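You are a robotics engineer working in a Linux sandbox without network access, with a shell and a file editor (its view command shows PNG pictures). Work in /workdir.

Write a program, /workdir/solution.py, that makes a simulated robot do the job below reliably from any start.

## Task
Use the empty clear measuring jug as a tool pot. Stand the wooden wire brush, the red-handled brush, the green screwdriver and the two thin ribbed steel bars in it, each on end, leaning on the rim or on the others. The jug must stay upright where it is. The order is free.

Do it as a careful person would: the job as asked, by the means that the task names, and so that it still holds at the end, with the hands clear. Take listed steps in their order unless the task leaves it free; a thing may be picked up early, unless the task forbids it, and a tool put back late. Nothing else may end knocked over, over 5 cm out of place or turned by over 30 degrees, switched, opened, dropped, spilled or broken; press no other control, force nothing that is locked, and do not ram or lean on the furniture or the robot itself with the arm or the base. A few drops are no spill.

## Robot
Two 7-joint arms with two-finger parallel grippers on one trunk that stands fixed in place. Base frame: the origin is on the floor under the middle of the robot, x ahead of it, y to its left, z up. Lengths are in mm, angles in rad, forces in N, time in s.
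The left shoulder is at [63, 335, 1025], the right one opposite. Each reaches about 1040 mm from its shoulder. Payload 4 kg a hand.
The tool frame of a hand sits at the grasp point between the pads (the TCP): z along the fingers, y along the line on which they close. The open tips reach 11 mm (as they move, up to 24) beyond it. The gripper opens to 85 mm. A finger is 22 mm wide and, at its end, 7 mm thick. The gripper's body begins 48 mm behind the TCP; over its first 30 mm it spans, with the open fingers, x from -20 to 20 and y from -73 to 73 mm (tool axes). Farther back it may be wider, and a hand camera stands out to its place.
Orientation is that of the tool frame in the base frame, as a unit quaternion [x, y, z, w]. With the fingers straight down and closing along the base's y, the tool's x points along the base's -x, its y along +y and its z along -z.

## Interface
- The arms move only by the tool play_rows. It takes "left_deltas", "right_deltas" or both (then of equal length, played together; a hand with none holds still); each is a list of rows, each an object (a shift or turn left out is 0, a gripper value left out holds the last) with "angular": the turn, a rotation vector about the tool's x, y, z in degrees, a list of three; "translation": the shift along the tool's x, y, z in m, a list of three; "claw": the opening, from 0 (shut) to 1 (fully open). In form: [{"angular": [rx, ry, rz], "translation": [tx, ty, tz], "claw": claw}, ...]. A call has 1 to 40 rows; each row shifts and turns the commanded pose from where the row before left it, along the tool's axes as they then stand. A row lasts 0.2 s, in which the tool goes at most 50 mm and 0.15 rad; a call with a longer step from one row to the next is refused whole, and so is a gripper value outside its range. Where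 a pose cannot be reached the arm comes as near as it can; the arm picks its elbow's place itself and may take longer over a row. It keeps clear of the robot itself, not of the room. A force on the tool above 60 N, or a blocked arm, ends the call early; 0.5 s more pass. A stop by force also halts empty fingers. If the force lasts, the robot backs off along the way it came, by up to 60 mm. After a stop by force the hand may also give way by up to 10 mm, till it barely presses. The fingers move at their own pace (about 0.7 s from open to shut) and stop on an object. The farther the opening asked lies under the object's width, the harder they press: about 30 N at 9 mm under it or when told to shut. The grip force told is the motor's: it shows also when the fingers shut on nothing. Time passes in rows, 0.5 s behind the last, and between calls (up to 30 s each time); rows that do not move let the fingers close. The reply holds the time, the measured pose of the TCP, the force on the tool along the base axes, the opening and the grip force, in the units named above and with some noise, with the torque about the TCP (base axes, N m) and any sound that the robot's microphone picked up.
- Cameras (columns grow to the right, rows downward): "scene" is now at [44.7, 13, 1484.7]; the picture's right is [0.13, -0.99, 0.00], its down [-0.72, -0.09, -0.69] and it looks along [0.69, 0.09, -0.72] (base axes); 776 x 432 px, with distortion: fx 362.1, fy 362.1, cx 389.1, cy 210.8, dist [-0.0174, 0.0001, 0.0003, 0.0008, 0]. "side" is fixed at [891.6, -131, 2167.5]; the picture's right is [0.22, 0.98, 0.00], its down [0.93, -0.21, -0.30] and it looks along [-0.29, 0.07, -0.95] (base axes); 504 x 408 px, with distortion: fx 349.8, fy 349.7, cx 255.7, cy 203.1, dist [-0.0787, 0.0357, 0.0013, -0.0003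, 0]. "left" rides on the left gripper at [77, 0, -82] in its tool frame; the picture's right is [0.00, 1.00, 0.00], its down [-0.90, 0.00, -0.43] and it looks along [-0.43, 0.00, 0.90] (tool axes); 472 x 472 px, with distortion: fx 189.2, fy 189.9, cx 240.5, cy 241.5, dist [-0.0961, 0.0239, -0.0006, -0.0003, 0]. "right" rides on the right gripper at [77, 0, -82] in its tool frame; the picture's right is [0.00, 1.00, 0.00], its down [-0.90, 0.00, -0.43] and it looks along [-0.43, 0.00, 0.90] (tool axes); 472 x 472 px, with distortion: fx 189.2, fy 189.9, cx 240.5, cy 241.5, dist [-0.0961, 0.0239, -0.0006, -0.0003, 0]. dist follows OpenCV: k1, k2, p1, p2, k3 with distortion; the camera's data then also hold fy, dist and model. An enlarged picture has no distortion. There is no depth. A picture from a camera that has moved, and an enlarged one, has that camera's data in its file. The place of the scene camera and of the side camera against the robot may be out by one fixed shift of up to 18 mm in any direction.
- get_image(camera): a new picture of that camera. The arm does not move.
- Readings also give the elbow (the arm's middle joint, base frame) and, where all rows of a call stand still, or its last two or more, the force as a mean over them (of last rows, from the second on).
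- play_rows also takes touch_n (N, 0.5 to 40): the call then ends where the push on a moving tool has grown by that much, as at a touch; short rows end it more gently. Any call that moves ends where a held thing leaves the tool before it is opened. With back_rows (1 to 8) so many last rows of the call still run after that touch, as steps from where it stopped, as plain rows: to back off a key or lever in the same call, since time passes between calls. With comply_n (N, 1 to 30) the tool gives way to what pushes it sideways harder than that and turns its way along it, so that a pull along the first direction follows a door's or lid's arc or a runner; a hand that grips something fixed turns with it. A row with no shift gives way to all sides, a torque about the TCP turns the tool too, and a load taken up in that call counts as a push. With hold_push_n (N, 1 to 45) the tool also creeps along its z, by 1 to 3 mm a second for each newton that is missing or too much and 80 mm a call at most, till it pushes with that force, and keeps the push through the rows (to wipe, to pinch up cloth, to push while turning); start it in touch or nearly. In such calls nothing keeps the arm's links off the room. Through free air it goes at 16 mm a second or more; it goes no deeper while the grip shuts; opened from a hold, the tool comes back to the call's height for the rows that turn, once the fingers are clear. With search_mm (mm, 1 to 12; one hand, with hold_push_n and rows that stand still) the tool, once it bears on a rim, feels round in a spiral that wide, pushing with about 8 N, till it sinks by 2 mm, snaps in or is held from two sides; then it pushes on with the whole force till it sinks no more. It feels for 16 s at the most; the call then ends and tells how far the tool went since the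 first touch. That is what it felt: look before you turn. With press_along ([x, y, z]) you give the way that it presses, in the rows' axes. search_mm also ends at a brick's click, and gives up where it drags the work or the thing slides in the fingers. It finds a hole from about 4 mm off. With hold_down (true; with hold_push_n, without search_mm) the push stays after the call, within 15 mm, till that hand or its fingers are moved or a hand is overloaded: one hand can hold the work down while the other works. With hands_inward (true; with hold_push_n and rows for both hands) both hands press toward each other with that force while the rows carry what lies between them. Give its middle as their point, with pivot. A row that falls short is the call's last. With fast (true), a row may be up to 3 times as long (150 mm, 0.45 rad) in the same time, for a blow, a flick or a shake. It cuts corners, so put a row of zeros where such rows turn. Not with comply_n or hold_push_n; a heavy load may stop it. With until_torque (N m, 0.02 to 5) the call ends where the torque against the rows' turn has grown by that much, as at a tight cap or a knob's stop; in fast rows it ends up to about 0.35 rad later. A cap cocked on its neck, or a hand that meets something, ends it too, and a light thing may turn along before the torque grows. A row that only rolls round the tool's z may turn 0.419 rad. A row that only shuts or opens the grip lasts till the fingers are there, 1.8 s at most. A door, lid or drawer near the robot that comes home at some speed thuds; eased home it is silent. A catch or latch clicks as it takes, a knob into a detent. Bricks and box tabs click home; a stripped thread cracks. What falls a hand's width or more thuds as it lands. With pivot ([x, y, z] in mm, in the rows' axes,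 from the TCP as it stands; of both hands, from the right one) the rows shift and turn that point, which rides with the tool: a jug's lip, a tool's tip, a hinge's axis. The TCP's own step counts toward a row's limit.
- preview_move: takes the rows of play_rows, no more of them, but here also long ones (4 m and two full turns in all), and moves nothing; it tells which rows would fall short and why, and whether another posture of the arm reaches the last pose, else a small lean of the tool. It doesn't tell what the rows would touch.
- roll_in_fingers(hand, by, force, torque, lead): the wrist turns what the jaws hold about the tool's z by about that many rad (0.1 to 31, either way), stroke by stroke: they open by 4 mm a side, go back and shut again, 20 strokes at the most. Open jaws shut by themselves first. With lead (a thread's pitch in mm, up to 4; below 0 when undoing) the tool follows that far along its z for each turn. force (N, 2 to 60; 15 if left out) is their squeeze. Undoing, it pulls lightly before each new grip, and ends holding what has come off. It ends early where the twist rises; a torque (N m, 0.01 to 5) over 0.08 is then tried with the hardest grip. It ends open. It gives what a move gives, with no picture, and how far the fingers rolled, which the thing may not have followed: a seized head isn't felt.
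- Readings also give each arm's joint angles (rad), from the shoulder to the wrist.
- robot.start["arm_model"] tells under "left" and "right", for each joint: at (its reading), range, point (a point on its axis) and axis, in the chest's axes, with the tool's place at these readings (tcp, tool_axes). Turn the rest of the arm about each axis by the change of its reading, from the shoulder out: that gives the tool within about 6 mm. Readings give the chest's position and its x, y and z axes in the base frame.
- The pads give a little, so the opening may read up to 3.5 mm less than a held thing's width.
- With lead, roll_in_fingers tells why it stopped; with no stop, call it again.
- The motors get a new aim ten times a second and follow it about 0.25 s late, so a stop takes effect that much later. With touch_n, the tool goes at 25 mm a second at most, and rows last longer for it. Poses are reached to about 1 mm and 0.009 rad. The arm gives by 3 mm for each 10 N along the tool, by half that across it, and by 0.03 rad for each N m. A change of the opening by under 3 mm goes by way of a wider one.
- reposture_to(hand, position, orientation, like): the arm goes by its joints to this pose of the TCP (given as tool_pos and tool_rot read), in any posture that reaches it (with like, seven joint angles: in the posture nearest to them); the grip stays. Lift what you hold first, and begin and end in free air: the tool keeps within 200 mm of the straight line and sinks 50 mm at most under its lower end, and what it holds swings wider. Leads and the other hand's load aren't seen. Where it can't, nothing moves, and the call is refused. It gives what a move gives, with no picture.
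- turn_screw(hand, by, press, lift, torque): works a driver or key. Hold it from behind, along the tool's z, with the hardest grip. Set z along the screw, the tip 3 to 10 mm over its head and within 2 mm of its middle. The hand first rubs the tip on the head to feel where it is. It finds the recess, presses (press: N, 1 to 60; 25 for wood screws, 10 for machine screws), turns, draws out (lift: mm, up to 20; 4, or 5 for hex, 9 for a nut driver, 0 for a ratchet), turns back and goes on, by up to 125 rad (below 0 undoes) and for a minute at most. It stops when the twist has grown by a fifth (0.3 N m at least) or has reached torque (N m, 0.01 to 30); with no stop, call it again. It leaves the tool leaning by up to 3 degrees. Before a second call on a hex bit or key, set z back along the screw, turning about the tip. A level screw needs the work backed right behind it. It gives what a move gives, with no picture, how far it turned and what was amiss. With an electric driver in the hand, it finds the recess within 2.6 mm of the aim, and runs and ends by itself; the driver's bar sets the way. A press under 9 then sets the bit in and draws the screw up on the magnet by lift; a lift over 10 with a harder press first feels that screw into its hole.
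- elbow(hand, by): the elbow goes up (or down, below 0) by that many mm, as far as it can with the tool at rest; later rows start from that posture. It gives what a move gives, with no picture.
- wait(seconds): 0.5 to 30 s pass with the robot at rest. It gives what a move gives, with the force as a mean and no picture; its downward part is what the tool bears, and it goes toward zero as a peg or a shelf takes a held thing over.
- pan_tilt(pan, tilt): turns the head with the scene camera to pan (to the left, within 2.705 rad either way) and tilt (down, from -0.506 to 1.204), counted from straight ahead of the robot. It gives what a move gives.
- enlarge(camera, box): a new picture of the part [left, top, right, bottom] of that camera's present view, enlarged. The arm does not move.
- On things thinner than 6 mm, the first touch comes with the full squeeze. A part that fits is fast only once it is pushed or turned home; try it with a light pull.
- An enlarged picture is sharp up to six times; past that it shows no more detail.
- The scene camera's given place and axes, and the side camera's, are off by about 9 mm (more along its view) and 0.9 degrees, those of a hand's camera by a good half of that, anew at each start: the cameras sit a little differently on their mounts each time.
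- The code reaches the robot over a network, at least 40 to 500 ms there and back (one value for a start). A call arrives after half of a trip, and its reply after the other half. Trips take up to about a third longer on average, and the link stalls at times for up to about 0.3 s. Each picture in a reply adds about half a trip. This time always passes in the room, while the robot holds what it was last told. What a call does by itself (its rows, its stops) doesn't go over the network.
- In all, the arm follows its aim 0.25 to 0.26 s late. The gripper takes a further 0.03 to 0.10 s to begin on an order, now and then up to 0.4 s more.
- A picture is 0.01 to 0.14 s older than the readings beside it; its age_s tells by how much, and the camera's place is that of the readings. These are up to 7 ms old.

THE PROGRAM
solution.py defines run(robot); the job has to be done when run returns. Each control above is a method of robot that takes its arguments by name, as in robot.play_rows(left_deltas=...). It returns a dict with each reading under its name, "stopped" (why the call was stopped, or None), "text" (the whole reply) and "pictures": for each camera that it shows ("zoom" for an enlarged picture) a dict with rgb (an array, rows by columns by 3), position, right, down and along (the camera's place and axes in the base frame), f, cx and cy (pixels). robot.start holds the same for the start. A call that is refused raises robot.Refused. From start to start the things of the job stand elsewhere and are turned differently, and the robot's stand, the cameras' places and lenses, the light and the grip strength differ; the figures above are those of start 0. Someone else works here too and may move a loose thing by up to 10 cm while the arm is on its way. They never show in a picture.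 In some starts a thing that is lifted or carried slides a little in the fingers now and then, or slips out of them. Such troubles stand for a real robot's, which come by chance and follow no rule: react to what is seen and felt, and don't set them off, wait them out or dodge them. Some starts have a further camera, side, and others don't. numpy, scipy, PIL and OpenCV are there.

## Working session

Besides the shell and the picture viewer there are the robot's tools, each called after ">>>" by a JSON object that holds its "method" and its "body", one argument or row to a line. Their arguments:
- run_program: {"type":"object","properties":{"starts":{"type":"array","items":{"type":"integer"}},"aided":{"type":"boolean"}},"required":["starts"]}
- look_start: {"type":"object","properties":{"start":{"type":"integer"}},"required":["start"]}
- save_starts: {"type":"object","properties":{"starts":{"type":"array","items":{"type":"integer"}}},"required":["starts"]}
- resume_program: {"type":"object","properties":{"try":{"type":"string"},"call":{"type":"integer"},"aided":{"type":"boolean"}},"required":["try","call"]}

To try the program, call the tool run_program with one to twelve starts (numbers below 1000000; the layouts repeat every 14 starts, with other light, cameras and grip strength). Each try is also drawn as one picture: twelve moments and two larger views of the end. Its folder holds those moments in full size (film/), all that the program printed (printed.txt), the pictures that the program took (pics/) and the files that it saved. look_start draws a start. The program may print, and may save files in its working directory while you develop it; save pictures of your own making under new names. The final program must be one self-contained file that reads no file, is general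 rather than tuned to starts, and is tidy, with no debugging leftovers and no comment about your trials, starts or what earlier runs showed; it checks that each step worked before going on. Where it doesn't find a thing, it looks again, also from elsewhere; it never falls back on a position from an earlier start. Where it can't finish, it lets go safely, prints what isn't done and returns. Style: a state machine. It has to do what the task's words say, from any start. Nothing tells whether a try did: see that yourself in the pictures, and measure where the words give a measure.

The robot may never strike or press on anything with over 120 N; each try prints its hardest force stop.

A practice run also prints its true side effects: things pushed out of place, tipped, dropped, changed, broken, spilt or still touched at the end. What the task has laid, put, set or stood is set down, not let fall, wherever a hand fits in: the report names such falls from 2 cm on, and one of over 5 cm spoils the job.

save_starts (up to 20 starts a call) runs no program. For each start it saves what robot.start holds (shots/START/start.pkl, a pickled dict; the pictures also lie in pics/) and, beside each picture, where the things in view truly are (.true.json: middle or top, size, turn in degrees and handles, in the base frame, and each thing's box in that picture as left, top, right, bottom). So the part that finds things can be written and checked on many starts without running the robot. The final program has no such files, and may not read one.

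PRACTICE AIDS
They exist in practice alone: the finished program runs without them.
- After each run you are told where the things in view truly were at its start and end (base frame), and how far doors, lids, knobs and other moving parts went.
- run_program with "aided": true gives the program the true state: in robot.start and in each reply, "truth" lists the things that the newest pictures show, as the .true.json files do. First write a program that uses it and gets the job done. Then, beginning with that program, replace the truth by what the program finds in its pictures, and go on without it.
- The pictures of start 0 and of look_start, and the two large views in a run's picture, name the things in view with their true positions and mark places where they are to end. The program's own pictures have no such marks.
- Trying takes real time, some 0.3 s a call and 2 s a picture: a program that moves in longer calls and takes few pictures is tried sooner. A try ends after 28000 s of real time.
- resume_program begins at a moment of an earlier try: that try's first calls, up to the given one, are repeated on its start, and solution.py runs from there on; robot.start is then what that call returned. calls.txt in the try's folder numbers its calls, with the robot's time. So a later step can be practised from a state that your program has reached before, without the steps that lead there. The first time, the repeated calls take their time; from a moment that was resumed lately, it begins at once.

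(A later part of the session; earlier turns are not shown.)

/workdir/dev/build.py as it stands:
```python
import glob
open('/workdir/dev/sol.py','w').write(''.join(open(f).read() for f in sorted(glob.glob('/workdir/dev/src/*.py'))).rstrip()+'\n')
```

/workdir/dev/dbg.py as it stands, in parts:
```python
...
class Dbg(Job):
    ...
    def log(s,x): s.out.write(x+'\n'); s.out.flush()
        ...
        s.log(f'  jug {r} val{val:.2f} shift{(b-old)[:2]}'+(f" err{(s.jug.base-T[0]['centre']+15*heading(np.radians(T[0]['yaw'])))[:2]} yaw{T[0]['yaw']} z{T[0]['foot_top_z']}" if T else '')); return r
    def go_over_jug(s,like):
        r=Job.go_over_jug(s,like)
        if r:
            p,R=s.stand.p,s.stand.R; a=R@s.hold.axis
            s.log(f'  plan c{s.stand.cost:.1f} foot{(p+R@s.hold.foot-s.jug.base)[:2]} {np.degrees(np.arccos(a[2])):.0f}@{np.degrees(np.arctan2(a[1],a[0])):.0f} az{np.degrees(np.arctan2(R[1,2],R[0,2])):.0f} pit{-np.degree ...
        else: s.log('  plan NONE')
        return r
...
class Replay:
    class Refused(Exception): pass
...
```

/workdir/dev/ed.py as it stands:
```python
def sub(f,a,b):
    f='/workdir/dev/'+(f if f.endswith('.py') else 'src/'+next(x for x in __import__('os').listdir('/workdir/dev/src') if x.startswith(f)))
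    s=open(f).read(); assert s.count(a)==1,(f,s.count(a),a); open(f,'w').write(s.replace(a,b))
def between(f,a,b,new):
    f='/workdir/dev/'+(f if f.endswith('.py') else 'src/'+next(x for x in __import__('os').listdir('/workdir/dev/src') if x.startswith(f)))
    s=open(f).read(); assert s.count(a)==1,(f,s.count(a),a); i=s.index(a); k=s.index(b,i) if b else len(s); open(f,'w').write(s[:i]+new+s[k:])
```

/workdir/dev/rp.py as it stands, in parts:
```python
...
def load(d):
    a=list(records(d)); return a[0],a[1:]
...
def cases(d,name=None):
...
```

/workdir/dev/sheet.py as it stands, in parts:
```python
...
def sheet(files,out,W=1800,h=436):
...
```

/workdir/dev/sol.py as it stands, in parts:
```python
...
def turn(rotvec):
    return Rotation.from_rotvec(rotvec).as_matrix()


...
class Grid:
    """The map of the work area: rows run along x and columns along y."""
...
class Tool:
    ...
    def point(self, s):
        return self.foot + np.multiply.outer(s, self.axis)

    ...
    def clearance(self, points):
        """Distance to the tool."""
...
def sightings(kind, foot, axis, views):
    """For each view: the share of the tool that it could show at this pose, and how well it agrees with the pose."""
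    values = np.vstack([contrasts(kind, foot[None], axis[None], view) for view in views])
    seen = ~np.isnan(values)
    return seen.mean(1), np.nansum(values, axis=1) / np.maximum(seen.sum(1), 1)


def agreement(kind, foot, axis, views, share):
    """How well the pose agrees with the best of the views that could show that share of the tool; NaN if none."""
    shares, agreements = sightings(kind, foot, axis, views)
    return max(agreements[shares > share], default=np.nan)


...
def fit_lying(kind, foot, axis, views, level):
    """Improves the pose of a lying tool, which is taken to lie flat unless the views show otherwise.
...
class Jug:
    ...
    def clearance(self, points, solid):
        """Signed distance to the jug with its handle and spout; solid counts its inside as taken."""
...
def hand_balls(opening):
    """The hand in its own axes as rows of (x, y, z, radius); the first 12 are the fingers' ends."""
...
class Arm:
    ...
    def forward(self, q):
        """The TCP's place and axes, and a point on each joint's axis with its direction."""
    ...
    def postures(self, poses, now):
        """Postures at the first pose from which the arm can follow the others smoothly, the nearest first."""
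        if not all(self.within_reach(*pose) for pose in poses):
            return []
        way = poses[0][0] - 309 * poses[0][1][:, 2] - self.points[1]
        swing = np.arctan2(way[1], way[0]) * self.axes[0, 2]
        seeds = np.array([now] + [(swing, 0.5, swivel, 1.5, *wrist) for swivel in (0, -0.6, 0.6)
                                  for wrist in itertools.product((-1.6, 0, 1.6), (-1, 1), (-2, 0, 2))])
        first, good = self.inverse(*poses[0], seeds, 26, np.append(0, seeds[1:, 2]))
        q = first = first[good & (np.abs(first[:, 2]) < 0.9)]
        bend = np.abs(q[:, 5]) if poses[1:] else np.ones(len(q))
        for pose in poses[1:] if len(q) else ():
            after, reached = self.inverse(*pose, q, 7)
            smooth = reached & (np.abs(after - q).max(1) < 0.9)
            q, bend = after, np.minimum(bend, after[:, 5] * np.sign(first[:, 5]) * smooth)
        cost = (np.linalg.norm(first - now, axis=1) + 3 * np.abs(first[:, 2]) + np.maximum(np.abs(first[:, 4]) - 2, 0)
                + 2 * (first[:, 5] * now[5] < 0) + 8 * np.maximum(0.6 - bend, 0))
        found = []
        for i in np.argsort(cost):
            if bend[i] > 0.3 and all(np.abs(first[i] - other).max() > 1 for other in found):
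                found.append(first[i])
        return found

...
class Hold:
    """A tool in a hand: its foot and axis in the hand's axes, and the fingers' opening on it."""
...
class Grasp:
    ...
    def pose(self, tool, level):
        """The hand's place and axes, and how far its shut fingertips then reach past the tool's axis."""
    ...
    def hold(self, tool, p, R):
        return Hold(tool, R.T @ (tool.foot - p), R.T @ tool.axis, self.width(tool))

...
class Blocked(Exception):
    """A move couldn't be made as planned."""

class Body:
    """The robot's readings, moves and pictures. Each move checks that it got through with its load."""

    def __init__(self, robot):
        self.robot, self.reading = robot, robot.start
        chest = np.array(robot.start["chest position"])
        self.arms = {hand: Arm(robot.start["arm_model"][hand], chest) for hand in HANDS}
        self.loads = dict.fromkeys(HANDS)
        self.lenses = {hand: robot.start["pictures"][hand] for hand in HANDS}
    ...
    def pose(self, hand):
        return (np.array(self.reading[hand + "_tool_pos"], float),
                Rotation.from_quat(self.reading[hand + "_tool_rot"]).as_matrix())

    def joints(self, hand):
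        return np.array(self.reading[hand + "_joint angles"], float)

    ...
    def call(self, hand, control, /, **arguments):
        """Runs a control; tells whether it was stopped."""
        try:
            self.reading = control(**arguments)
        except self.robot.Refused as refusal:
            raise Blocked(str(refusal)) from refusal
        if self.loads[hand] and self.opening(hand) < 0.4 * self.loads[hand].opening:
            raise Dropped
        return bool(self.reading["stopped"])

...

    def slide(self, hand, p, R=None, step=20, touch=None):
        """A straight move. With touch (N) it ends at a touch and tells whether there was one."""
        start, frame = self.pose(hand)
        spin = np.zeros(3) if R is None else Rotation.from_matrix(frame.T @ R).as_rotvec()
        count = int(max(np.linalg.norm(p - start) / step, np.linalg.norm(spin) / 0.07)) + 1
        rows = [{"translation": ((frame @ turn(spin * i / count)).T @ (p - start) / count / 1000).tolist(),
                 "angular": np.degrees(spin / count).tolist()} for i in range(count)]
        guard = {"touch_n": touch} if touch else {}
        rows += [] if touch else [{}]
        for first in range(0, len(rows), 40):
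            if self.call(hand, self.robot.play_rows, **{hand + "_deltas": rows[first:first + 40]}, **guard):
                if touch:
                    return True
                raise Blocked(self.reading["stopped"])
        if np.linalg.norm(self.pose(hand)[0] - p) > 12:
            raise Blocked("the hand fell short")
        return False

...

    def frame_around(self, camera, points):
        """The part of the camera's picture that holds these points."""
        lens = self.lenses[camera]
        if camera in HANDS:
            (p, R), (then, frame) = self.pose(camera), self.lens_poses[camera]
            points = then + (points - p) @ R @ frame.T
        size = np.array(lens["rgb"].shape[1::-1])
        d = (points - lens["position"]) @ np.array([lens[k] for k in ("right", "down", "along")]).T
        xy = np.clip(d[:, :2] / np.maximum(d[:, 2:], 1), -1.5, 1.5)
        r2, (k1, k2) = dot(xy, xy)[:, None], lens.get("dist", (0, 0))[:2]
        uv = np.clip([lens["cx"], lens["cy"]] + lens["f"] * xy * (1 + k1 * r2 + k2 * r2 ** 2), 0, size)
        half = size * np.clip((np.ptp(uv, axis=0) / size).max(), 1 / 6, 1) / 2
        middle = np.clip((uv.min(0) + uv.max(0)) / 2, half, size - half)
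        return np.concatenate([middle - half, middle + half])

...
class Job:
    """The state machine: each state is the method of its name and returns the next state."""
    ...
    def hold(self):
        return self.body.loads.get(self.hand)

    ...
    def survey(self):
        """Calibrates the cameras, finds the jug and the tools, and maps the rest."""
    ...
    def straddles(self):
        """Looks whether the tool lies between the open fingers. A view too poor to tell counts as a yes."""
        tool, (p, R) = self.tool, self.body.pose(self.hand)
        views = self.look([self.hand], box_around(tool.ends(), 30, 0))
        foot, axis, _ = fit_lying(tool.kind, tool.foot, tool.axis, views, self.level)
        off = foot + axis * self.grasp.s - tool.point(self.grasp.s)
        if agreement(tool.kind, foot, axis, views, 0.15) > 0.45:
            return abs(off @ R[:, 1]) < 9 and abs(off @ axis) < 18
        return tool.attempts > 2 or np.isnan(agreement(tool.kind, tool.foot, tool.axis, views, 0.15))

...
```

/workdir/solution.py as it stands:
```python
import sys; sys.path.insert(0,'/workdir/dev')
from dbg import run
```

```bash
cd /workdir/dev; grep -h '^   \(24[3-6]\|34[1-4]\|399\|40[0-1]\|40[89]\|41[01]\|48[89]\|490\) ' ../runs/014_start7/log.txt | cut -c1-125; echo; grep -h '^   \(35[1-9]\|36[0-9]\|37[0-3]\) ' ../runs/014_start8/log.txt | cut -c1-125
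```

```text
   243 repo t514.0 r p[ 333.2 -645.8  987.5] F0.9 w21.6 q[-0.1  0.7 -0.   2.3  1.4  1.4 -1.5] dq0.03
   244 repo t516.8 r p[ 206.5 -585.9  990.7] F0.9 w21.6 q[-0.1  0.6 -0.1  2.2  0.9  1.5 -0.8] dq0.02
   245 repo t519.5 r p[ 133.7 -465.8  976.3] F0.4 w21.6 q[-0.1  0.4 -0.   2.2  0.4  1.5 -0.2] dq0.01
   246 reposture_to REFUSED it found no way there; nothing moved
   342 repo t750.3 r p[ 902.4  -94.5 1156.2] F2.1 w7.2 q[-0.   1.  -0.1  0.8 -1.7  1.   1.8] dq0.01
   343 repo t753.1 r p[ 993.2   -7.7 1135.7] F1.0 w7.2 q[ 0.2  1.1 -0.1  0.6 -1.9  0.3  1.9] dq0.03
   344 reposture_to REFUSED it found no way there; nothing moved
   399 repo t876.6 r p[ 685.8 -572.5 1091.2] F0.6 w7.2 q[-0.1  0.5  0.   1.5  1.   0.8 -1. ] dq0.03
   400 repo t880.9 r p[ 626.4   38.8 1466.9] F1.7 w7.2 q[ 0.4  0.2 -0.2  1.   0.   0.6 -0.3] dq0.01
   401 reposture_to REFUSED it found no way there; nothing moved
   409 repo t900.3 r p[ 727.7 -620.2 1197.2] F0.5 w7.2 q[ 0.1  0.6  0.2  1.5  1.8  1.  -1.7] dq0.01
   410 repo t902.6 r p[ 835.2 -212.2 1205.4] F0.9 w7.2 q[ 0.6  0.7  0.2  1.3  1.7  0.9 -1.6] dq0.01
   411 reposture_to REFUSED it found no way there; nothing moved
   488 repo t1067.0 r p[ 704.8 -247.6 1080.5] F0.5 w7.3 q[-0.2  0.8  0.   0.8 -0.6  1.5  1.2] dq0.03
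   489 repo t1069.6 r p[ 674.7 -155.5 1162.9] F1.4 w7.3 q[-0.2  0.8 -0.   0.9 -1.2  1.7  1.5] dq0.04
   490 reposture_to REFUSED it found no way there; nothing moved

   352 play40 t723.1 r p[ 736.1 -108.9 1356.1] F1.8 w7.0 q[-0.1  0.7  0.   0.8  1.6 -1.4 -1.7]
   353 play8 t725.4 r p[ 735.1 -109.  1398.4] F1.5 w7.0 q[-0.1  0.7  0.   0.6  1.6 -1.4 -1.8]
   354 repo t727.9 r p[ 721.7 -155.  1393.6] F1.4 w7.0 q[-0.2  0.7  0.   0.7  1.6 -1.5 -1.8] dq0.01
   355 repo t729.1 r p[ 725.1 -207.1 1393. ] F0.5 w7.0 q[-0.3  0.7  0.1  0.8  1.6 -1.5 -1.7] dq0.02
   356 repo t731.0 r p[ 734.4 -248.9 1332.2] F0.6 w7.0 q[-0.3  0.7  0.1  0.8  1.6 -1.5 -1.6] dq0.03
   357 repo t732.8 r p[ 716.  -226.7 1294.8] F1.0 w7.0 q[-0.3  0.7  0.   0.9  1.6 -1.6 -1.5] dq0.02
   361 repo t741.1 r p[ 611.7 -550.1 1400.9] F0.7 w7.0 q[-1.2  0.4 -0.4  1.2  1.7 -1.3 -1.4] dq0.05
   362 repo t744.4 r p[ 425.2 -691.  1536.9] F0.6 w7.0 q[-2.1  0.3 -1.   1.4  1.4 -1.2 -1.6] dq0.07
   363 repo t746.9 r p[ 546.9 -544.4 1538.1] F0.9 w7.0 q[-2.5 -0.4 -1.   1.3  1.4 -1.3 -2. ] dq0.07
   364 repo t749.0 r p[ 708.  -619.4 1217.1] F1.6 w7.0 q[-2.9 -0.9 -1.3  1.1  1.8 -1.3 -2.4] dq0.47
   365 repo t751.3 r p[ 756.3 -306.4 1312.6] F0.4 w7.0 q[-2.3 -0.9 -1.1  1.1  1.7 -1.2 -2.6] dq0.30
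   366 repo t753.5 r p[ 653.9  -24.1 1404.1] F1.4 w7.0 q[-1.8 -0.9 -1.   1.1  1.7 -1.1 -2.8] dq0.13
   370 repo t759.2 r p[ 719.1 -409.3 1336.5] F1.3 w7.0 q[-2.3 -0.9 -1.1  1.2  1.9 -1.  -2.7] dq0.22
   371 repo t761.5 r p[ 549.4 -760.3 1274.5] F0.8 w7.0 q[-2.9 -1.  -1.1  1.2  2.1 -1.  -2.6] dq0.40
   372 repo t764.7 r p[ 500.  -642.5 1502.6] F1.5 w7.0 q[-2.5 -0.4 -0.9  1.4  1.6 -1.1 -2.4] dq0.07
   373 reposture_to REFUSED it found no way there; nothing moved
```

```bash
cd /workdir/dev; cat src/35_bench.py; cat t_look.py; python - <<'E'
from rp import *
start,calls=load('/workdir/runs/014_start7')
seen={}
for n,k,r in calls:
    if isinstance(r,dict):
        for t in r.get('truth',[]) or []: seen.setdefault(t['name'],t)
for t in seen.values():
    if t['foot_top_z'][1]>960: print(t['name'],t['centre'],t.get('size'),t['foot_top_z'])
print([r for n,k,r in calls if isinstance(r,str)][:1])
print([r['text'][:400] for n,k,r in calls if n=='reposture_to' and isinstance(r,dict)][30])
E
```

```text
# ---------------------------------------------------------------- the bench

class Bench:
    """The bench's extent and the heights of what stands on it, apart from the jug and the tools."""
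    CELL = np.array([4.0, 4.0, 8.0])

    def __init__(self, views, level):
        self.level, self.field = level, None
        self.bare = np.array([view.sample(view.bare, Grid.plane(level), np.nan) for view in views])
        share = np.nansum(self.bare, 0) / np.maximum(np.sum(~np.isnan(self.bare), 0), 1)
        parts, _ = ndimage.label(cv2.erode((share > 0.7).astype(np.uint8), disc(2)))
        top = parts == np.bincount(parts[parts > 0]).argmax()
        outline = cv2.boxPoints(cv2.minAreaRect(np.argwhere(top)[:, ::-1].astype(np.float32)))
        self.top = cv2.fillConvexPoly(np.zeros(top.shape, np.uint8), np.rint(outline).astype(np.int32), 1) > 0
        self.inset = ndimage.distance_transform_edt(self.top) * Grid.STEP
        self.front = Grid.XY[self.top][:, 0].min()

    def map_clutter(self, views, jug, tools):
        plane = Grid.plane(self.level)
        clear = np.any(self.bare > 0.7, axis=0) | (np.linalg.norm(plane - jug.base, axis=-1) < 56)
        for tool in tools:
            clear |= stamp(*tool.balls(), margin=7) > 0
        standing = cv2.morphologyEx((self.top & ~clear).astype(np.uint8), cv2.MORPH_OPEN, disc(3)) > 0
        self.heights = np.zeros(standing.shape, np.float32)
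        self.heights[standing] = self.carve(views, plane[standing], cv2.erode((self.top & clear).astype(np.uint8), disc(3)))
        self.heights = cv2.morphologyEx(cv2.morphologyEx(self.heights, cv2.MORPH_CLOSE, disc(2)), cv2.MORPH_OPEN, disc(2))
        self.heights = cv2.morphologyEx(self.heights, cv2.MORPH_CLOSE, disc(7))
        self.heights[~self.top & (np.cumsum(self.top, axis=0) > 0)] = 900
        depth = self.heights[::2, ::2, None] - np.arange(0, 400, self.CELL[2], dtype=np.float32)
        self.field = np.where(depth > 0, -np.minimum(depth, 60), ndimage.distance_transform_edt(depth <= 0, self.CELL) - 2)

    def clearance(self, points):
        """Signed distance to what stands on the bench and to the wall behind it."""
        cells = (points - np.append(Grid.LOW, self.level)) / self.CELL
        return ndimage.map_coordinates(self.field, np.moveaxis(cells, -1, 0), order=1, mode="nearest")

    def carve(self, views, cells, clear):
        """A column is empty where some view sees bare bench through it; it ends above its last taken part."""
        heights, open_above = np.zeros(len(cells)), np.ones(len(cells), bool)
        for height in np.arange(6, 260, 6):
            points = cells + UP * height
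            empty, taken = np.zeros(len(cells), bool), np.zeros(len(cells))
            for view in views:
                seen = view.sample(view.bare, points, np.nan)
                empty |= seen > 0.7
                taken += (seen < 0.3) & (Grid.at(clear, view.ground(view.project(points), self.level)) > 0)
            open_above = ~empty & ((taken >= 2) | open_above)
            heights[open_above] = height
        return heights + 6


def stamp(centres, radii, margin=0):
    """A map of the top heights of these balls."""
    tops = np.zeros(Grid.XY.shape[:2], np.float32)
    for centre, radius in sorted(zip(centres, radii), key=lambda ball: ball[0][2] + ball[1]):
        row, column = np.rint((centre[:2] - Grid.LOW) / Grid.STEP).astype(int)
        cv2.circle(tops, (int(column), int(row)), round((radius + margin) / Grid.STEP), float(centre[2] + radius), -1)
    return tops

from rp import *
d=glob.glob('/workdir/runs/'+sys.argv[1])[0]
os.makedirs('/tmp/rp',exist_ok=True); os.chdir('/tmp/rp')
j=Dbg(Replay(d),draw=True)
try: j.run()
except EOFError as e: print(e)
measuring jug [694.0, 84.0, 972.0] [173.0, 120.0, 145.0] [900.0, 1045.0]
bending pin [898.0, 120.0, 965.0] [26.0, 23.0, 115.0] [908.0, 1023.0]Traceback (most recent call last):
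  File "<stdin>", line 8, in <module>
KeyError: 'foot_top_z'
```

```bash
cd /workdir/dev; cat > t_map.py <<'E'
"""t_map.py RUN n n ...: clutter map with the hand and load at refused calls"""
from rp import *
d=glob.glob('/workdir/runs/'+sys.argv[1])[0]
os.makedirs('/tmp/rp',exist_ok=True); os.chdir('/tmp/rp')
start,calls=load(d)
j=Dbg(Replay(d),draw=False); j.survey()
im=cv2.applyColorMap(np.clip(j.bench.heights*0.9,0,255).astype(np.uint8),cv2.COLORMAP_JET)
c=[c for c in cases(d,'hold')]
for n in map(int,sys.argv[2:]):
    name,k,r=calls[n-1]; h=k['hand']; last=[r for _,_,r in calls[:n-1] if isinstance(r,dict) and h+'_joint angles' in r][-1]
    hc=min(c,key=lambda x:abs(x['n']-n)); i,foot,axis,op,_=hc['hold']; hold=Hold(hc['tools'][i],foot,axis,op)
    balls=np.vstack([hand_balls(op),hold.balls()])
    q=np.linspace(last[h+'_joint angles'],k['like'],8); C,Rr=j.body.arms[h].balls(q,balls)
    g=j.bench.clearance(C)-Rr; print(n,'bench gaps',g.min(1).round(),'foot',C[-1,len(hand_balls(op))].round())
    for cc in (C[0],C[-1]):
        for p,rr in zip(cc,Rr):
            cv2.circle(im,(int((p[1]-Grid.LOW[1])/2),int((p[0]-Grid.LOW[0])/2)),int(rr/2),(255,255,255),1)
v=calls[1][2]['pictures']['scene']['rgb'][...,::-1]
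cv2.imwrite('/workdir/pics/a.png',np.vstack([im[::-1,::-1],cv2.resize(v,(im.shape[1],int(v.shape[0]*im.shape[1]/v.shape[1])))]))
E
python t_map.py 014_start7 344 401 411 419 465 490
```

```text
344 bench gaps [ 50.  36.  52.  62.  23.  18.  90. 172.] foot [ 704.   87. 1203.]
401 bench gaps [254. 233. 216. 193. 169. 146.  96.  44.] foot [ 919.   85. 1193.]
411 bench gaps [ 98. 119. 114. 127. 136. 114.  97.  91.] foot [ 803. -654. 1085.]
419 bench gaps [121. 105.  95.  93.  87.  78.  66.  37.] foot [ 789. -749. 1078.]
465 bench gaps [ 71.  84. 118. 110. 124. 144. 113.  86.] foot [ 847. -607. 1086.]
490 bench gaps [182. 189. 197. 205. 207. 202. 197. 192.] foot [ 667.  -92. 1101.]
```

View /workdir/pics/a.png

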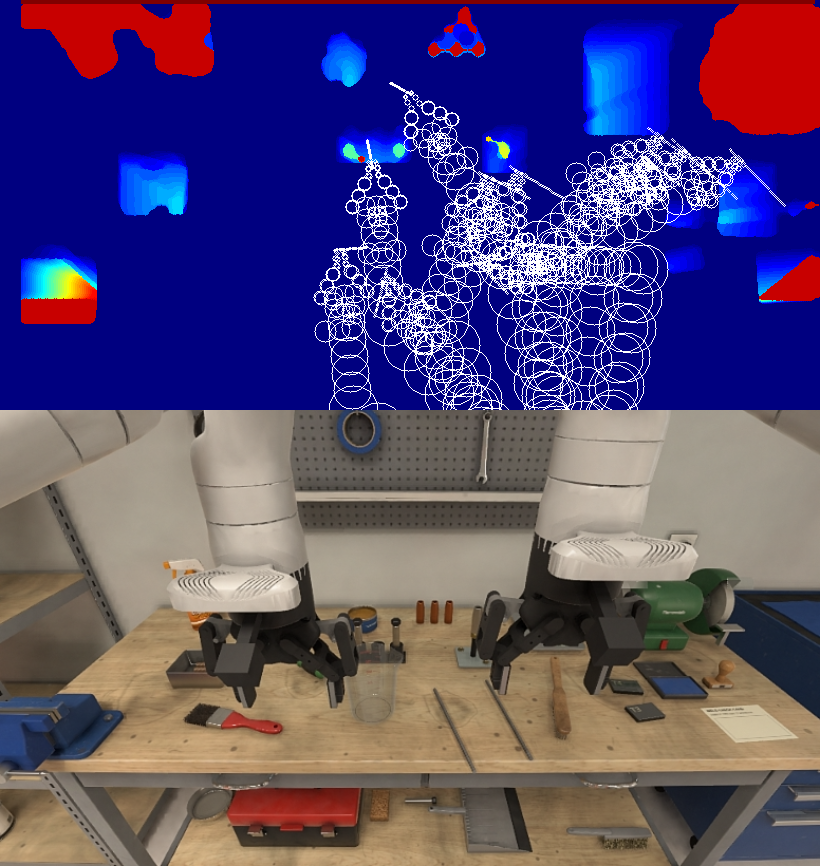

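```bash
cd /workdir/dev; cat > exp_rows.py <<'E'
from sol import *
np.set_printoptions(precision=2,suppress=True,linewidth=200)
def rows_along(b,hand,q1):
    q0=b.joints(hand); n=int(np.abs(q1-q0).max()/0.06)+2
    P,F=b.arms[hand].forward(np.linspace(q0,q1,n))[:2]
    p,R=b.pose(hand); P=P+(p-P[0])*np.linspace(1,0,n)[:,None]; F[0]=R
    rows=[{"translation":(F[i].T@(P[i+1]-P[i])/1000).tolist(),"angular":np.degrees(Rotation.from_matrix(F[i].T@F[i+1]).as_rotvec()).tolist()} for i in range(n-1)]+[{}]
    t=b.reading['time']; st=None
    for f in range(0,len(rows),40):
        b.reading=b.robot.play_rows(**{hand+'_deltas':rows[f:f+40]}); st=st or b.reading['stopped']
    p,R=b.pose(hand)
    print(f"rows n{n} dt{b.reading['time']-t:.1f} off{np.linalg.norm(p-P[-1]):.0f} {Rotation.from_matrix(R.T@F[-1]).magnitude():.2f} q{b.joints(hand)} want{q1}",st or '')
def repo(b,hand,q1,say=True):
    P,F=b.arms[hand].forward(q1[None])[:2]; t=b.reading['time']
    try:
        b.reading=b.robot.reposture_to(hand=hand,position=P[0].tolist(),orientation=Rotation.from_matrix(F[0]).as_quat().tolist(),like=q1.tolist())
        if say: print(f"repo dt{b.reading['time']-t:.1f} dq{np.abs(b.joints(hand)-q1).max():.2f}")
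        return True
    except b.robot.Refused as e: print('repo REFUSED',q1); return False
def run(robot):
    b=Body(robot); h='right'; A=np.array
    def goto(q):
        if not repo(b,h,q,False):
            for k in np.linspace(b.joints(h),q,5)[1:]: repo(b,h,k,False)
    base=A([-0.3,0.3,0,1.1,0,0,0])
    W=[((-1.5,0.8,1.5),(-1.5,-0.8,1.5)),((-1.2,0.8,1.5),(-1.7,-0.8,1.2)),((-1.6,-1.2,1.6),(0,1.6,2.4)),((0,1.6,-0.5),(1.6,-1.0,-1.6)),((1.6,-1.2,-1.6),(0,1.6,0.5)),((1.7,0.9,-1.5),(1.9,1.0,-1.3)),((0,1.6,2.6),(-1.6,1.2,1.5)),((0,1.6,-0.5),(-1.6,1.2,1.5))]
    for a,c in W:
        qa,qc=base+np.r_[0,0,0,0,a],base+np.r_[0.25,0.1,0,-0.1,c]
        goto(qa); rows_along(b,h,qc); goto(qa); repo(b,h,qc)
E
cp ../solution.py /tmp/sol_wrap.py; printf "import sys; sys.path.insert(0,'/workdir/dev')\nfrom exp_rows import run\n" > ../solution.py
```

```text
(no output)
```

>>> {"method": "run_program", "body": {
  "starts": [0],
  "aided": true
}}

```text
start 0: the program ran to its end; ended at 229 s after 41 calls; force stops 0; side effects: none; picture: runs/015_start0/film.png
truly, at the start (base frame, mm): wire brush middle [728.0, -376.0, 920.0], turned 155.0 degrees; measuring jug middle [716.0, 77.0, 972.0], turned 2.0 degrees; grease brush middle [573.0, 475.0, 908.0], turned -80.0 degrees; cross screwdriver middle [817.0, 412.0, 915.0], turned 173.0 degrees; ribbed cross bar middle [649.0, -255.0, 904.0], turned 178.0 degrees; ribbed cross bar middle [603.0, -165.0, 904.0], turned 10.0 degrees
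truly, at the end (base frame, mm): wire brush middle [728.0, -376.0, 920.0], turned 155.0 degrees; measuring jug middle [716.0, 77.0, 972.0], turned 2.0 degrees; grease brush middle [573.0, 475.0, 908.0], turned -80.0 degrees; cross screwdriver middle [817.0, 412.0, 915.0], turned 173.0 degrees; ribbed cross bar middle [649.0, -255.0, 904.0], turned 178.0 degrees; ribbed cross bar middle [603.0, -165.0, 904.0], turned 10.0 degrees; safety goggles middle [1093.0, -11.0, 1610.0], turned 90.0 degrees
truly, parts that move: parts scale tare button slides from 0 (shut) to 2 (open) mm: -0 at the start, -0 to -0 on the way, -0 at the end; right workbench drawer slides from 0 (shut) to 415 (open) mm: 0 at the start, 0 to 0 on the way, 0 at the end; bench grinder wheels turns from 0 (shut) to 180 (open) degrees: 0 at the start, 0 to 0 on the way, 0 at the end; bench grinder switch turns from -7 (shut) to 7 (open) degrees: -7 at the start, -7 to -7 on the way, -7 at the end
repo REFUSED [-0.3  0.3  0.   1.1 -1.5  0.8  1.5]
rows n28 dt6.3 off2 0.01 q[ 0.04  0.39  0.16  1.01 -1.56 -0.75  1.49] want[-0.05  0.4   0.    1.   -1.5  -0.8   1.5 ] 
repo dt5.5 dq0.04
rows n28 dt6.3 off2 0.01 q[ 0.04  0.4   0.17  1.   -1.78 -0.75  1.21] want[-0.05  0.4   0.    1.   -1.7  -0.8   1.2 ] 
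repo dt5.5 dq0.01
rows n48 dt11.0 off2 0.01 q[ 0.07  0.4   0.22  1.   -0.1   1.61  2.47] want[-0.05  0.4   0.    1.    0.    1.6   2.4 ] 
repo dt8.9 dq0.01
rows n45 dt10.6 off3 0.00 q[-0.43  0.49 -0.75  0.98  2.03 -0.76 -1.68] want[-0.05  0.4   0.    1.    1.6  -1.   -1.6 ] 
repo dt8.4 dq0.01
rows n48 dt11.0 off2 0.01 q[-0.4   0.47 -0.68  0.99  0.33  1.63  0.29] want[-0.05  0.4   0.    1.    0.    1.6   0.5 ] 
repo dt10.2 dq0.01
rows n6 dt1.9 off2 0.00 q[-0.05  0.41 -0.01  0.99  1.9   1.   -1.29] want[-0.05  0.4   0.    1.    1.9   1.   -1.3 ] 
repo dt1.5 dq0.02
rows n28 dt6.3 off3 0.01 q[-0.25  0.42 -0.36  1.   -1.44  1.1   1.5 ] want[-0.05  0.4   0.    1.   -1.6   1.2   1.5 ] 
repo dt5.5 dq0.07
rows n35 dt7.7 off1 0.00 q[-0.45  0.49 -0.8   0.99 -1.18  0.94  1.46] want[-0.05  0.4   0.    1.   -1.6   1.2   1.5 ] 
repo dt6.6 dq0.04
```

```bash
cd /workdir/dev; cp /tmp/sol_wrap.py ../solution.py; cat sheet.py; python - <<'E'
from rp import *
from sheet import sheet
d='/workdir/runs/014_start8'
cs=list(cases(d,'stand')); print([[v[1] for v in c['views']] for c in cs])
ns=[v[1] for v in cs[3]['views']]
start,calls=load(d)
cv2.imwrite('/tmp/s1.png',calls[153-1][2]['pictures']['zoom']['rgb'][...,::-1])
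sheet([f'{d}/ov_{n:03d}.jpg' for n in ns]+['/tmp/s1.png'],'/workdir/pics/a.png',1500,470)
E
```

```text
import sys,glob,cv2,numpy as np,os
def sheet(files,out,W=1800,h=436):
    rows=[];cur=[];w=0
    for f in files:
        im=cv2.imread(f) if isinstance(f,str) else f
        im=cv2.resize(im,(int(im.shape[1]*h/im.shape[0]),h),interpolation=cv2.INTER_AREA)
        if isinstance(f,str): cv2.putText(im,os.path.basename(f)[:-4],(3,16),0,.55,(0,255,255),2)
        if w+im.shape[1]>W: rows.append(cur);cur=[];w=0
        cur.append(im);w+=im.shape[1]
    rows.append(cur)
    rows=[np.hstack(r) for r in rows]; W=max(r.shape[1] for r in rows)
    cv2.imwrite(out,np.vstack([np.pad(r,((0,0),(0,W-r.shape[1]),(0,0))) for r in rows]))
if __name__=='__main__':
    d=glob.glob(f'/workdir/runs/{int(sys.argv[1]):03d}_*')[0]
    lo,hi=(int(sys.argv[2]),int(sys.argv[3])) if len(sys.argv)>3 else (1,9999)
    fs=[f for f in sorted(glob.glob(d+'/pics/*.png')) if lo<=int(os.path.basename(f).split('_')[0])<=hi]
    sheet(fs,'/workdir/pics/a.png',h=int(sys.argv[4]) if len(sys.argv)>4 else 400)
[[78, 79, 80], [139, 140, 141], [201, 202, 203], [289, 290, 291], [334, 335, 336], [358, 359, 360], [378, 379, 380]]
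```

View /workdir/pics/a.png

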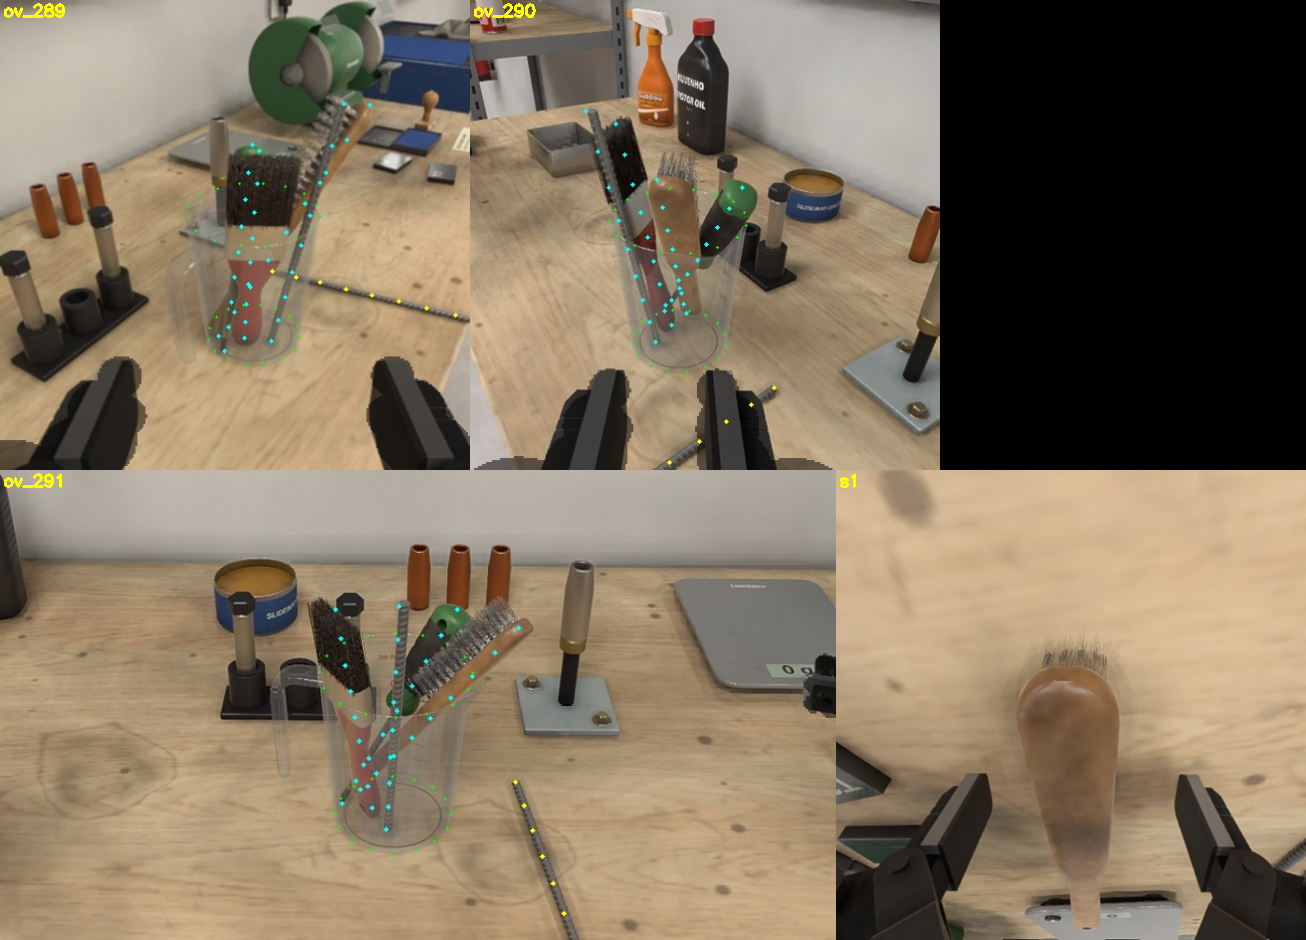

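```bash
cd /workdir/dev; python - <<'E'
from ed import *
sub('dbg.py',"    def go_over_jug(s,like):","""    def straddles(s):
        r=Job.straddles(s); t=s.tool; v=s.views[-1:]; f,a,val=fit_lying(t.kind,t.foot,t.axis,v,s.level); off=f+a*s.grasp.s-t.point(s.grasp.s); R=s.body.pose(s.hand)[1]
        s.log(f'  straddles {r} {t.kind.name[:5]} share{sightings(t.kind,t.foot,t.axis,v)[0][0]:.2f} exp{sightings(t.kind,t.foot,t.axis,v)[1][0]:.2f} fit{sightings(t.kind,f,a,v)[1][0]:.2f} lat{off@R[:,1]:.0f} along{off@a:.0f}'); return r
    def go_over_jug(s,like):""")
E
cat > t_multi.sh <<'E'
#!/bin/bash
# replay runs, two at a time: t_multi.sh RUN_start ...
printf "%s\n" "$@" | xargs -P2 -I{} sh -c 'mkdir -p /tmp/rp/{}; cd /tmp/rp/{}; OMP_NUM_THREADS=1 python -c "
import sys; sys.path.insert(0,\"/workdir/dev\")
from rp import *
j=Dbg(Replay(\"/workdir/runs/{}\"),draw=False)
try: j.run()
except EOFError as e: print(\"{}\",e)
" > out.txt 2>&1'
E
chmod +x t_multi.sh; time ./t_multi.sh 013_start18 014_start5 014_start6 014_start7 014_start8; grep -h straddles /tmp/rp/01*/log.txt | sort -k3,3 -k2,2
```

```text
  straddles True green share0.66 exp0.80 fit0.86 lat1 along-3
  straddles True green share0.79 exp0.68 fit0.77 lat-1 along6
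  straddles True green share1.00 exp0.53 fit0.60 lat-3 along-3
  straddles True green share1.00 exp0.64 fit0.81 lat-0 along-11
  straddles True green share1.00 exp0.66 fit0.79 lat-1 along-3
  straddles True green share1.00 exp0.70 fit0.83 lat0 along-8
  straddles False red-h share0.84 exp0.01 fit0.00 lat-5 along-125
  straddles True red-h share0.66 exp0.84 fit0.95 lat-3 along-9
  straddles True red-h share0.78 exp0.58 fit0.70 lat4 along-0
  straddles True red-h share0.84 exp0.89 fit0.92 lat1 along1
  straddles True red-h share0.94 exp0.88 fit0.89 lat-1 along5
  straddles True red-h share1.00 exp0.49 fit0.75 lat1 along5
  straddles True red-h share1.00 exp0.66 fit0.78 lat-2 along11
  straddles True red-h share1.00 exp0.85 fit0.95 lat-0 along-8
  straddles True steel share0.54 exp0.95 fit0.96 lat0 along1
  straddles True steel share0.60 exp0.87 fit1.00 lat3 along1
  straddles True steel share0.60 exp0.93 fit1.00 lat3 along3
  straddles True steel share0.60 exp1.00 fit1.00 lat1 along3
  straddles True steel share0.66 exp0.94 fit1.00 lat2 along-2
  straddles True steel share0.66 exp0.96 fit0.99 lat2 along6
  straddles True steel share0.66 exp1.00 fit1.00 lat1 along5
  straddles True steel share0.66 exp1.00 fit1.00 lat4 along4
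  straddles True steel share0.69 exp1.00 fit1.00 lat5 along-1
  straddles True steel share0.71 exp0.96 fit1.00 lat4 along5
  straddles True steel share0.71 exp0.99 fit1.00 lat4 along6
  straddles True steel share0.71 exp1.00 fit1.00 lat-1 along1
  straddles True steel share0.71 exp1.00 fit1.00 lat-1 along4
  straddles True steel share0.91 exp0.94 fit0.98 lat0 along-3
  straddles True steel share1.00 exp0.95 fit0.99 lat2 along-5
  straddles False wire  share1.00 exp0.17 fit0.23 lat0 along-1
  straddles False wire  share1.00 exp0.28 fit0.31 lat-1 along5
  straddles False wire  share1.00 exp0.28 fit0.35 lat-0 along-2
  straddles False wire  share1.00 exp0.32 fit0.36 lat-1 along3
  straddles True wire  share0.59 exp0.55 fit0.56 lat1 along-1
  straddles True wire  share0.68 exp0.89 fit0.93 lat1 along-0
  straddles True wire  share0.78 exp0.73 fit0.82 lat2 along3
  straddles True wire  share0.95 exp0.21 fit0.26 lat-2 along4
  straddles True wire  share1.00 exp0.22 fit0.25 lat0 along3
real	3m35.170s
user	6m19.000s
sys	0m8.081s
```

```bash
cd /workdir/dev; cat ed.py; python - <<'E'
from ed import *
sub('70',"        return tool.attempts > 2 or np.isnan(agreement(tool.kind, tool.foot, tool.axis, views, 0.15))",
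"        return tool.attempts > 3 or not agreement(tool.kind, tool.foot, tool.axis, views, 0.15) < 0.08")
between('60',"    def slide(self","    def frame_around",'''    def trace(self, hand, places, frames, touch=None):
        """Goes through these poses, a row each. With touch (N) it ends at a touch and tells whether there was one."""
        rows, (p, R) = [], self.pose(hand)
        for place, frame in zip(places, frames):
            rows.append({"translation": (R.T @ (place - p) / 1000).tolist(),
                         "angular": Rotation.from_matrix(R.T @ frame).as_rotvec(degrees=True).tolist()})
            p, R = place, frame
        guard = {"touch_n": touch} if touch else {}
        rows += [] if touch else [{}]
        for first in range(0, len(rows), 40):
            if self.call(hand, self.robot.play_rows, **{hand + "_deltas": rows[first:first + 40]}, **guard):
                if touch:
                    return True
                raise Blocked(self.reading["stopped"])
        if np.linalg.norm(self.pose(hand)[0] - p) > 12:
            raise Blocked("the hand fell short")
        return False

    def slide(self, hand, p, R=None, step=20, touch=None):
        """A straight move."""
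        start, frame = self.pose(hand)
        spin = np.zeros(3) if R is None else Rotation.from_matrix(frame.T @ R).as_rotvec()
        count = int(max(np.linalg.norm(p - start) / step, np.linalg.norm(spin) / 0.07)) + 1
        shares = np.arange(1, count + 1)[:, None] / count
        return self.trace(hand, start + shares * (p - start), frame @ turn(shares * spin), touch)

    def follow(self, hand, route, p, R):
        """Goes through the route's postures to the pose: by the joints or, where that is refused, by rows."""
        arm, corners = self.arms[hand], np.vstack([self.joints(hand), route])
        stops = np.vstack([np.linspace(a, b, int(np.abs(b - a).max() / 1.0) + 2)[1:] for a, b in zip(corners, corners[1:])])
        stops = np.vstack([stops[:-1][np.abs(stops[:-1, 5]) > 0.2], stops[-1]])
        places, frames = arm.forward(stops)[:2]
        places[-1], frames[-1] = p, R
        for q, place, frame in zip(stops, places, frames):
            try:
                if self.call(hand, self.robot.reposture_to, hand=hand, position=place.tolist(),
                             orientation=Rotation.from_matrix(frame).as_quat().tolist(), like=q.tolist()):
                    raise Blocked(self.reading["stopped"])
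            except Refused:
                now = self.joints(hand)
                self.trace(hand, *arm.forward(np.linspace(now, q, int(np.abs(q - now).sum() / 0.09) + 3)[1:])[:2])
                self.slide(hand, place, frame)

''')
sub('60','''class Body:''','''class Refused(Blocked):
    """The robot wouldn't begin a move."""


class Body:''')
sub('60',"            raise Blocked(str(refusal)) from refusal","            raise Refused(str(refusal)) from refusal")
sub('40',"first[good & (np.abs(first[:, 2]) < 0.9)]","first[good & (np.abs(first[:, 0]) < 1.4) & (np.abs(first[:, 2]) < 0.9)]")
sub('40',"+ 2 * (first[:, 5] * now[5] < 0) +","+ 0.5 * (first[:, 5] * now[5] < 0) +")
E
python build.py; python -c "import dbg"; grep -n "Refused" dbg.py | head
```

```text
def sub(f,a,b):
    f='/workdir/dev/'+(f if f.endswith('.py') else 'src/'+next(x for x in __import__('os').listdir('/workdir/dev/src') if x.startswith(f)))
    s=open(f).read(); assert s.count(a)==1,(f,s.count(a),a); open(f,'w').write(s.replace(a,b))
def between(f,a,b,new):
    f='/workdir/dev/'+(f if f.endswith('.py') else 'src/'+next(x for x in __import__('os').listdir('/workdir/dev/src') if x.startswith(f)))
    s=open(f).read(); assert s.count(a)==1,(f,s.count(a),a); i=s.index(a); k=s.index(b,i) if b else len(s); open(f,'w').write(s[:i]+new+s[k:])
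10:        s._r,s.start,s.Refused,s.log,s.n,s.truth,s.t=robot,robot.start,robot.Refused,log,0,{},0
18:            except s.Refused as e:
104:    class Refused(Exception): pass
111:            if isinstance(r,str): raise s.Refused(r)
```

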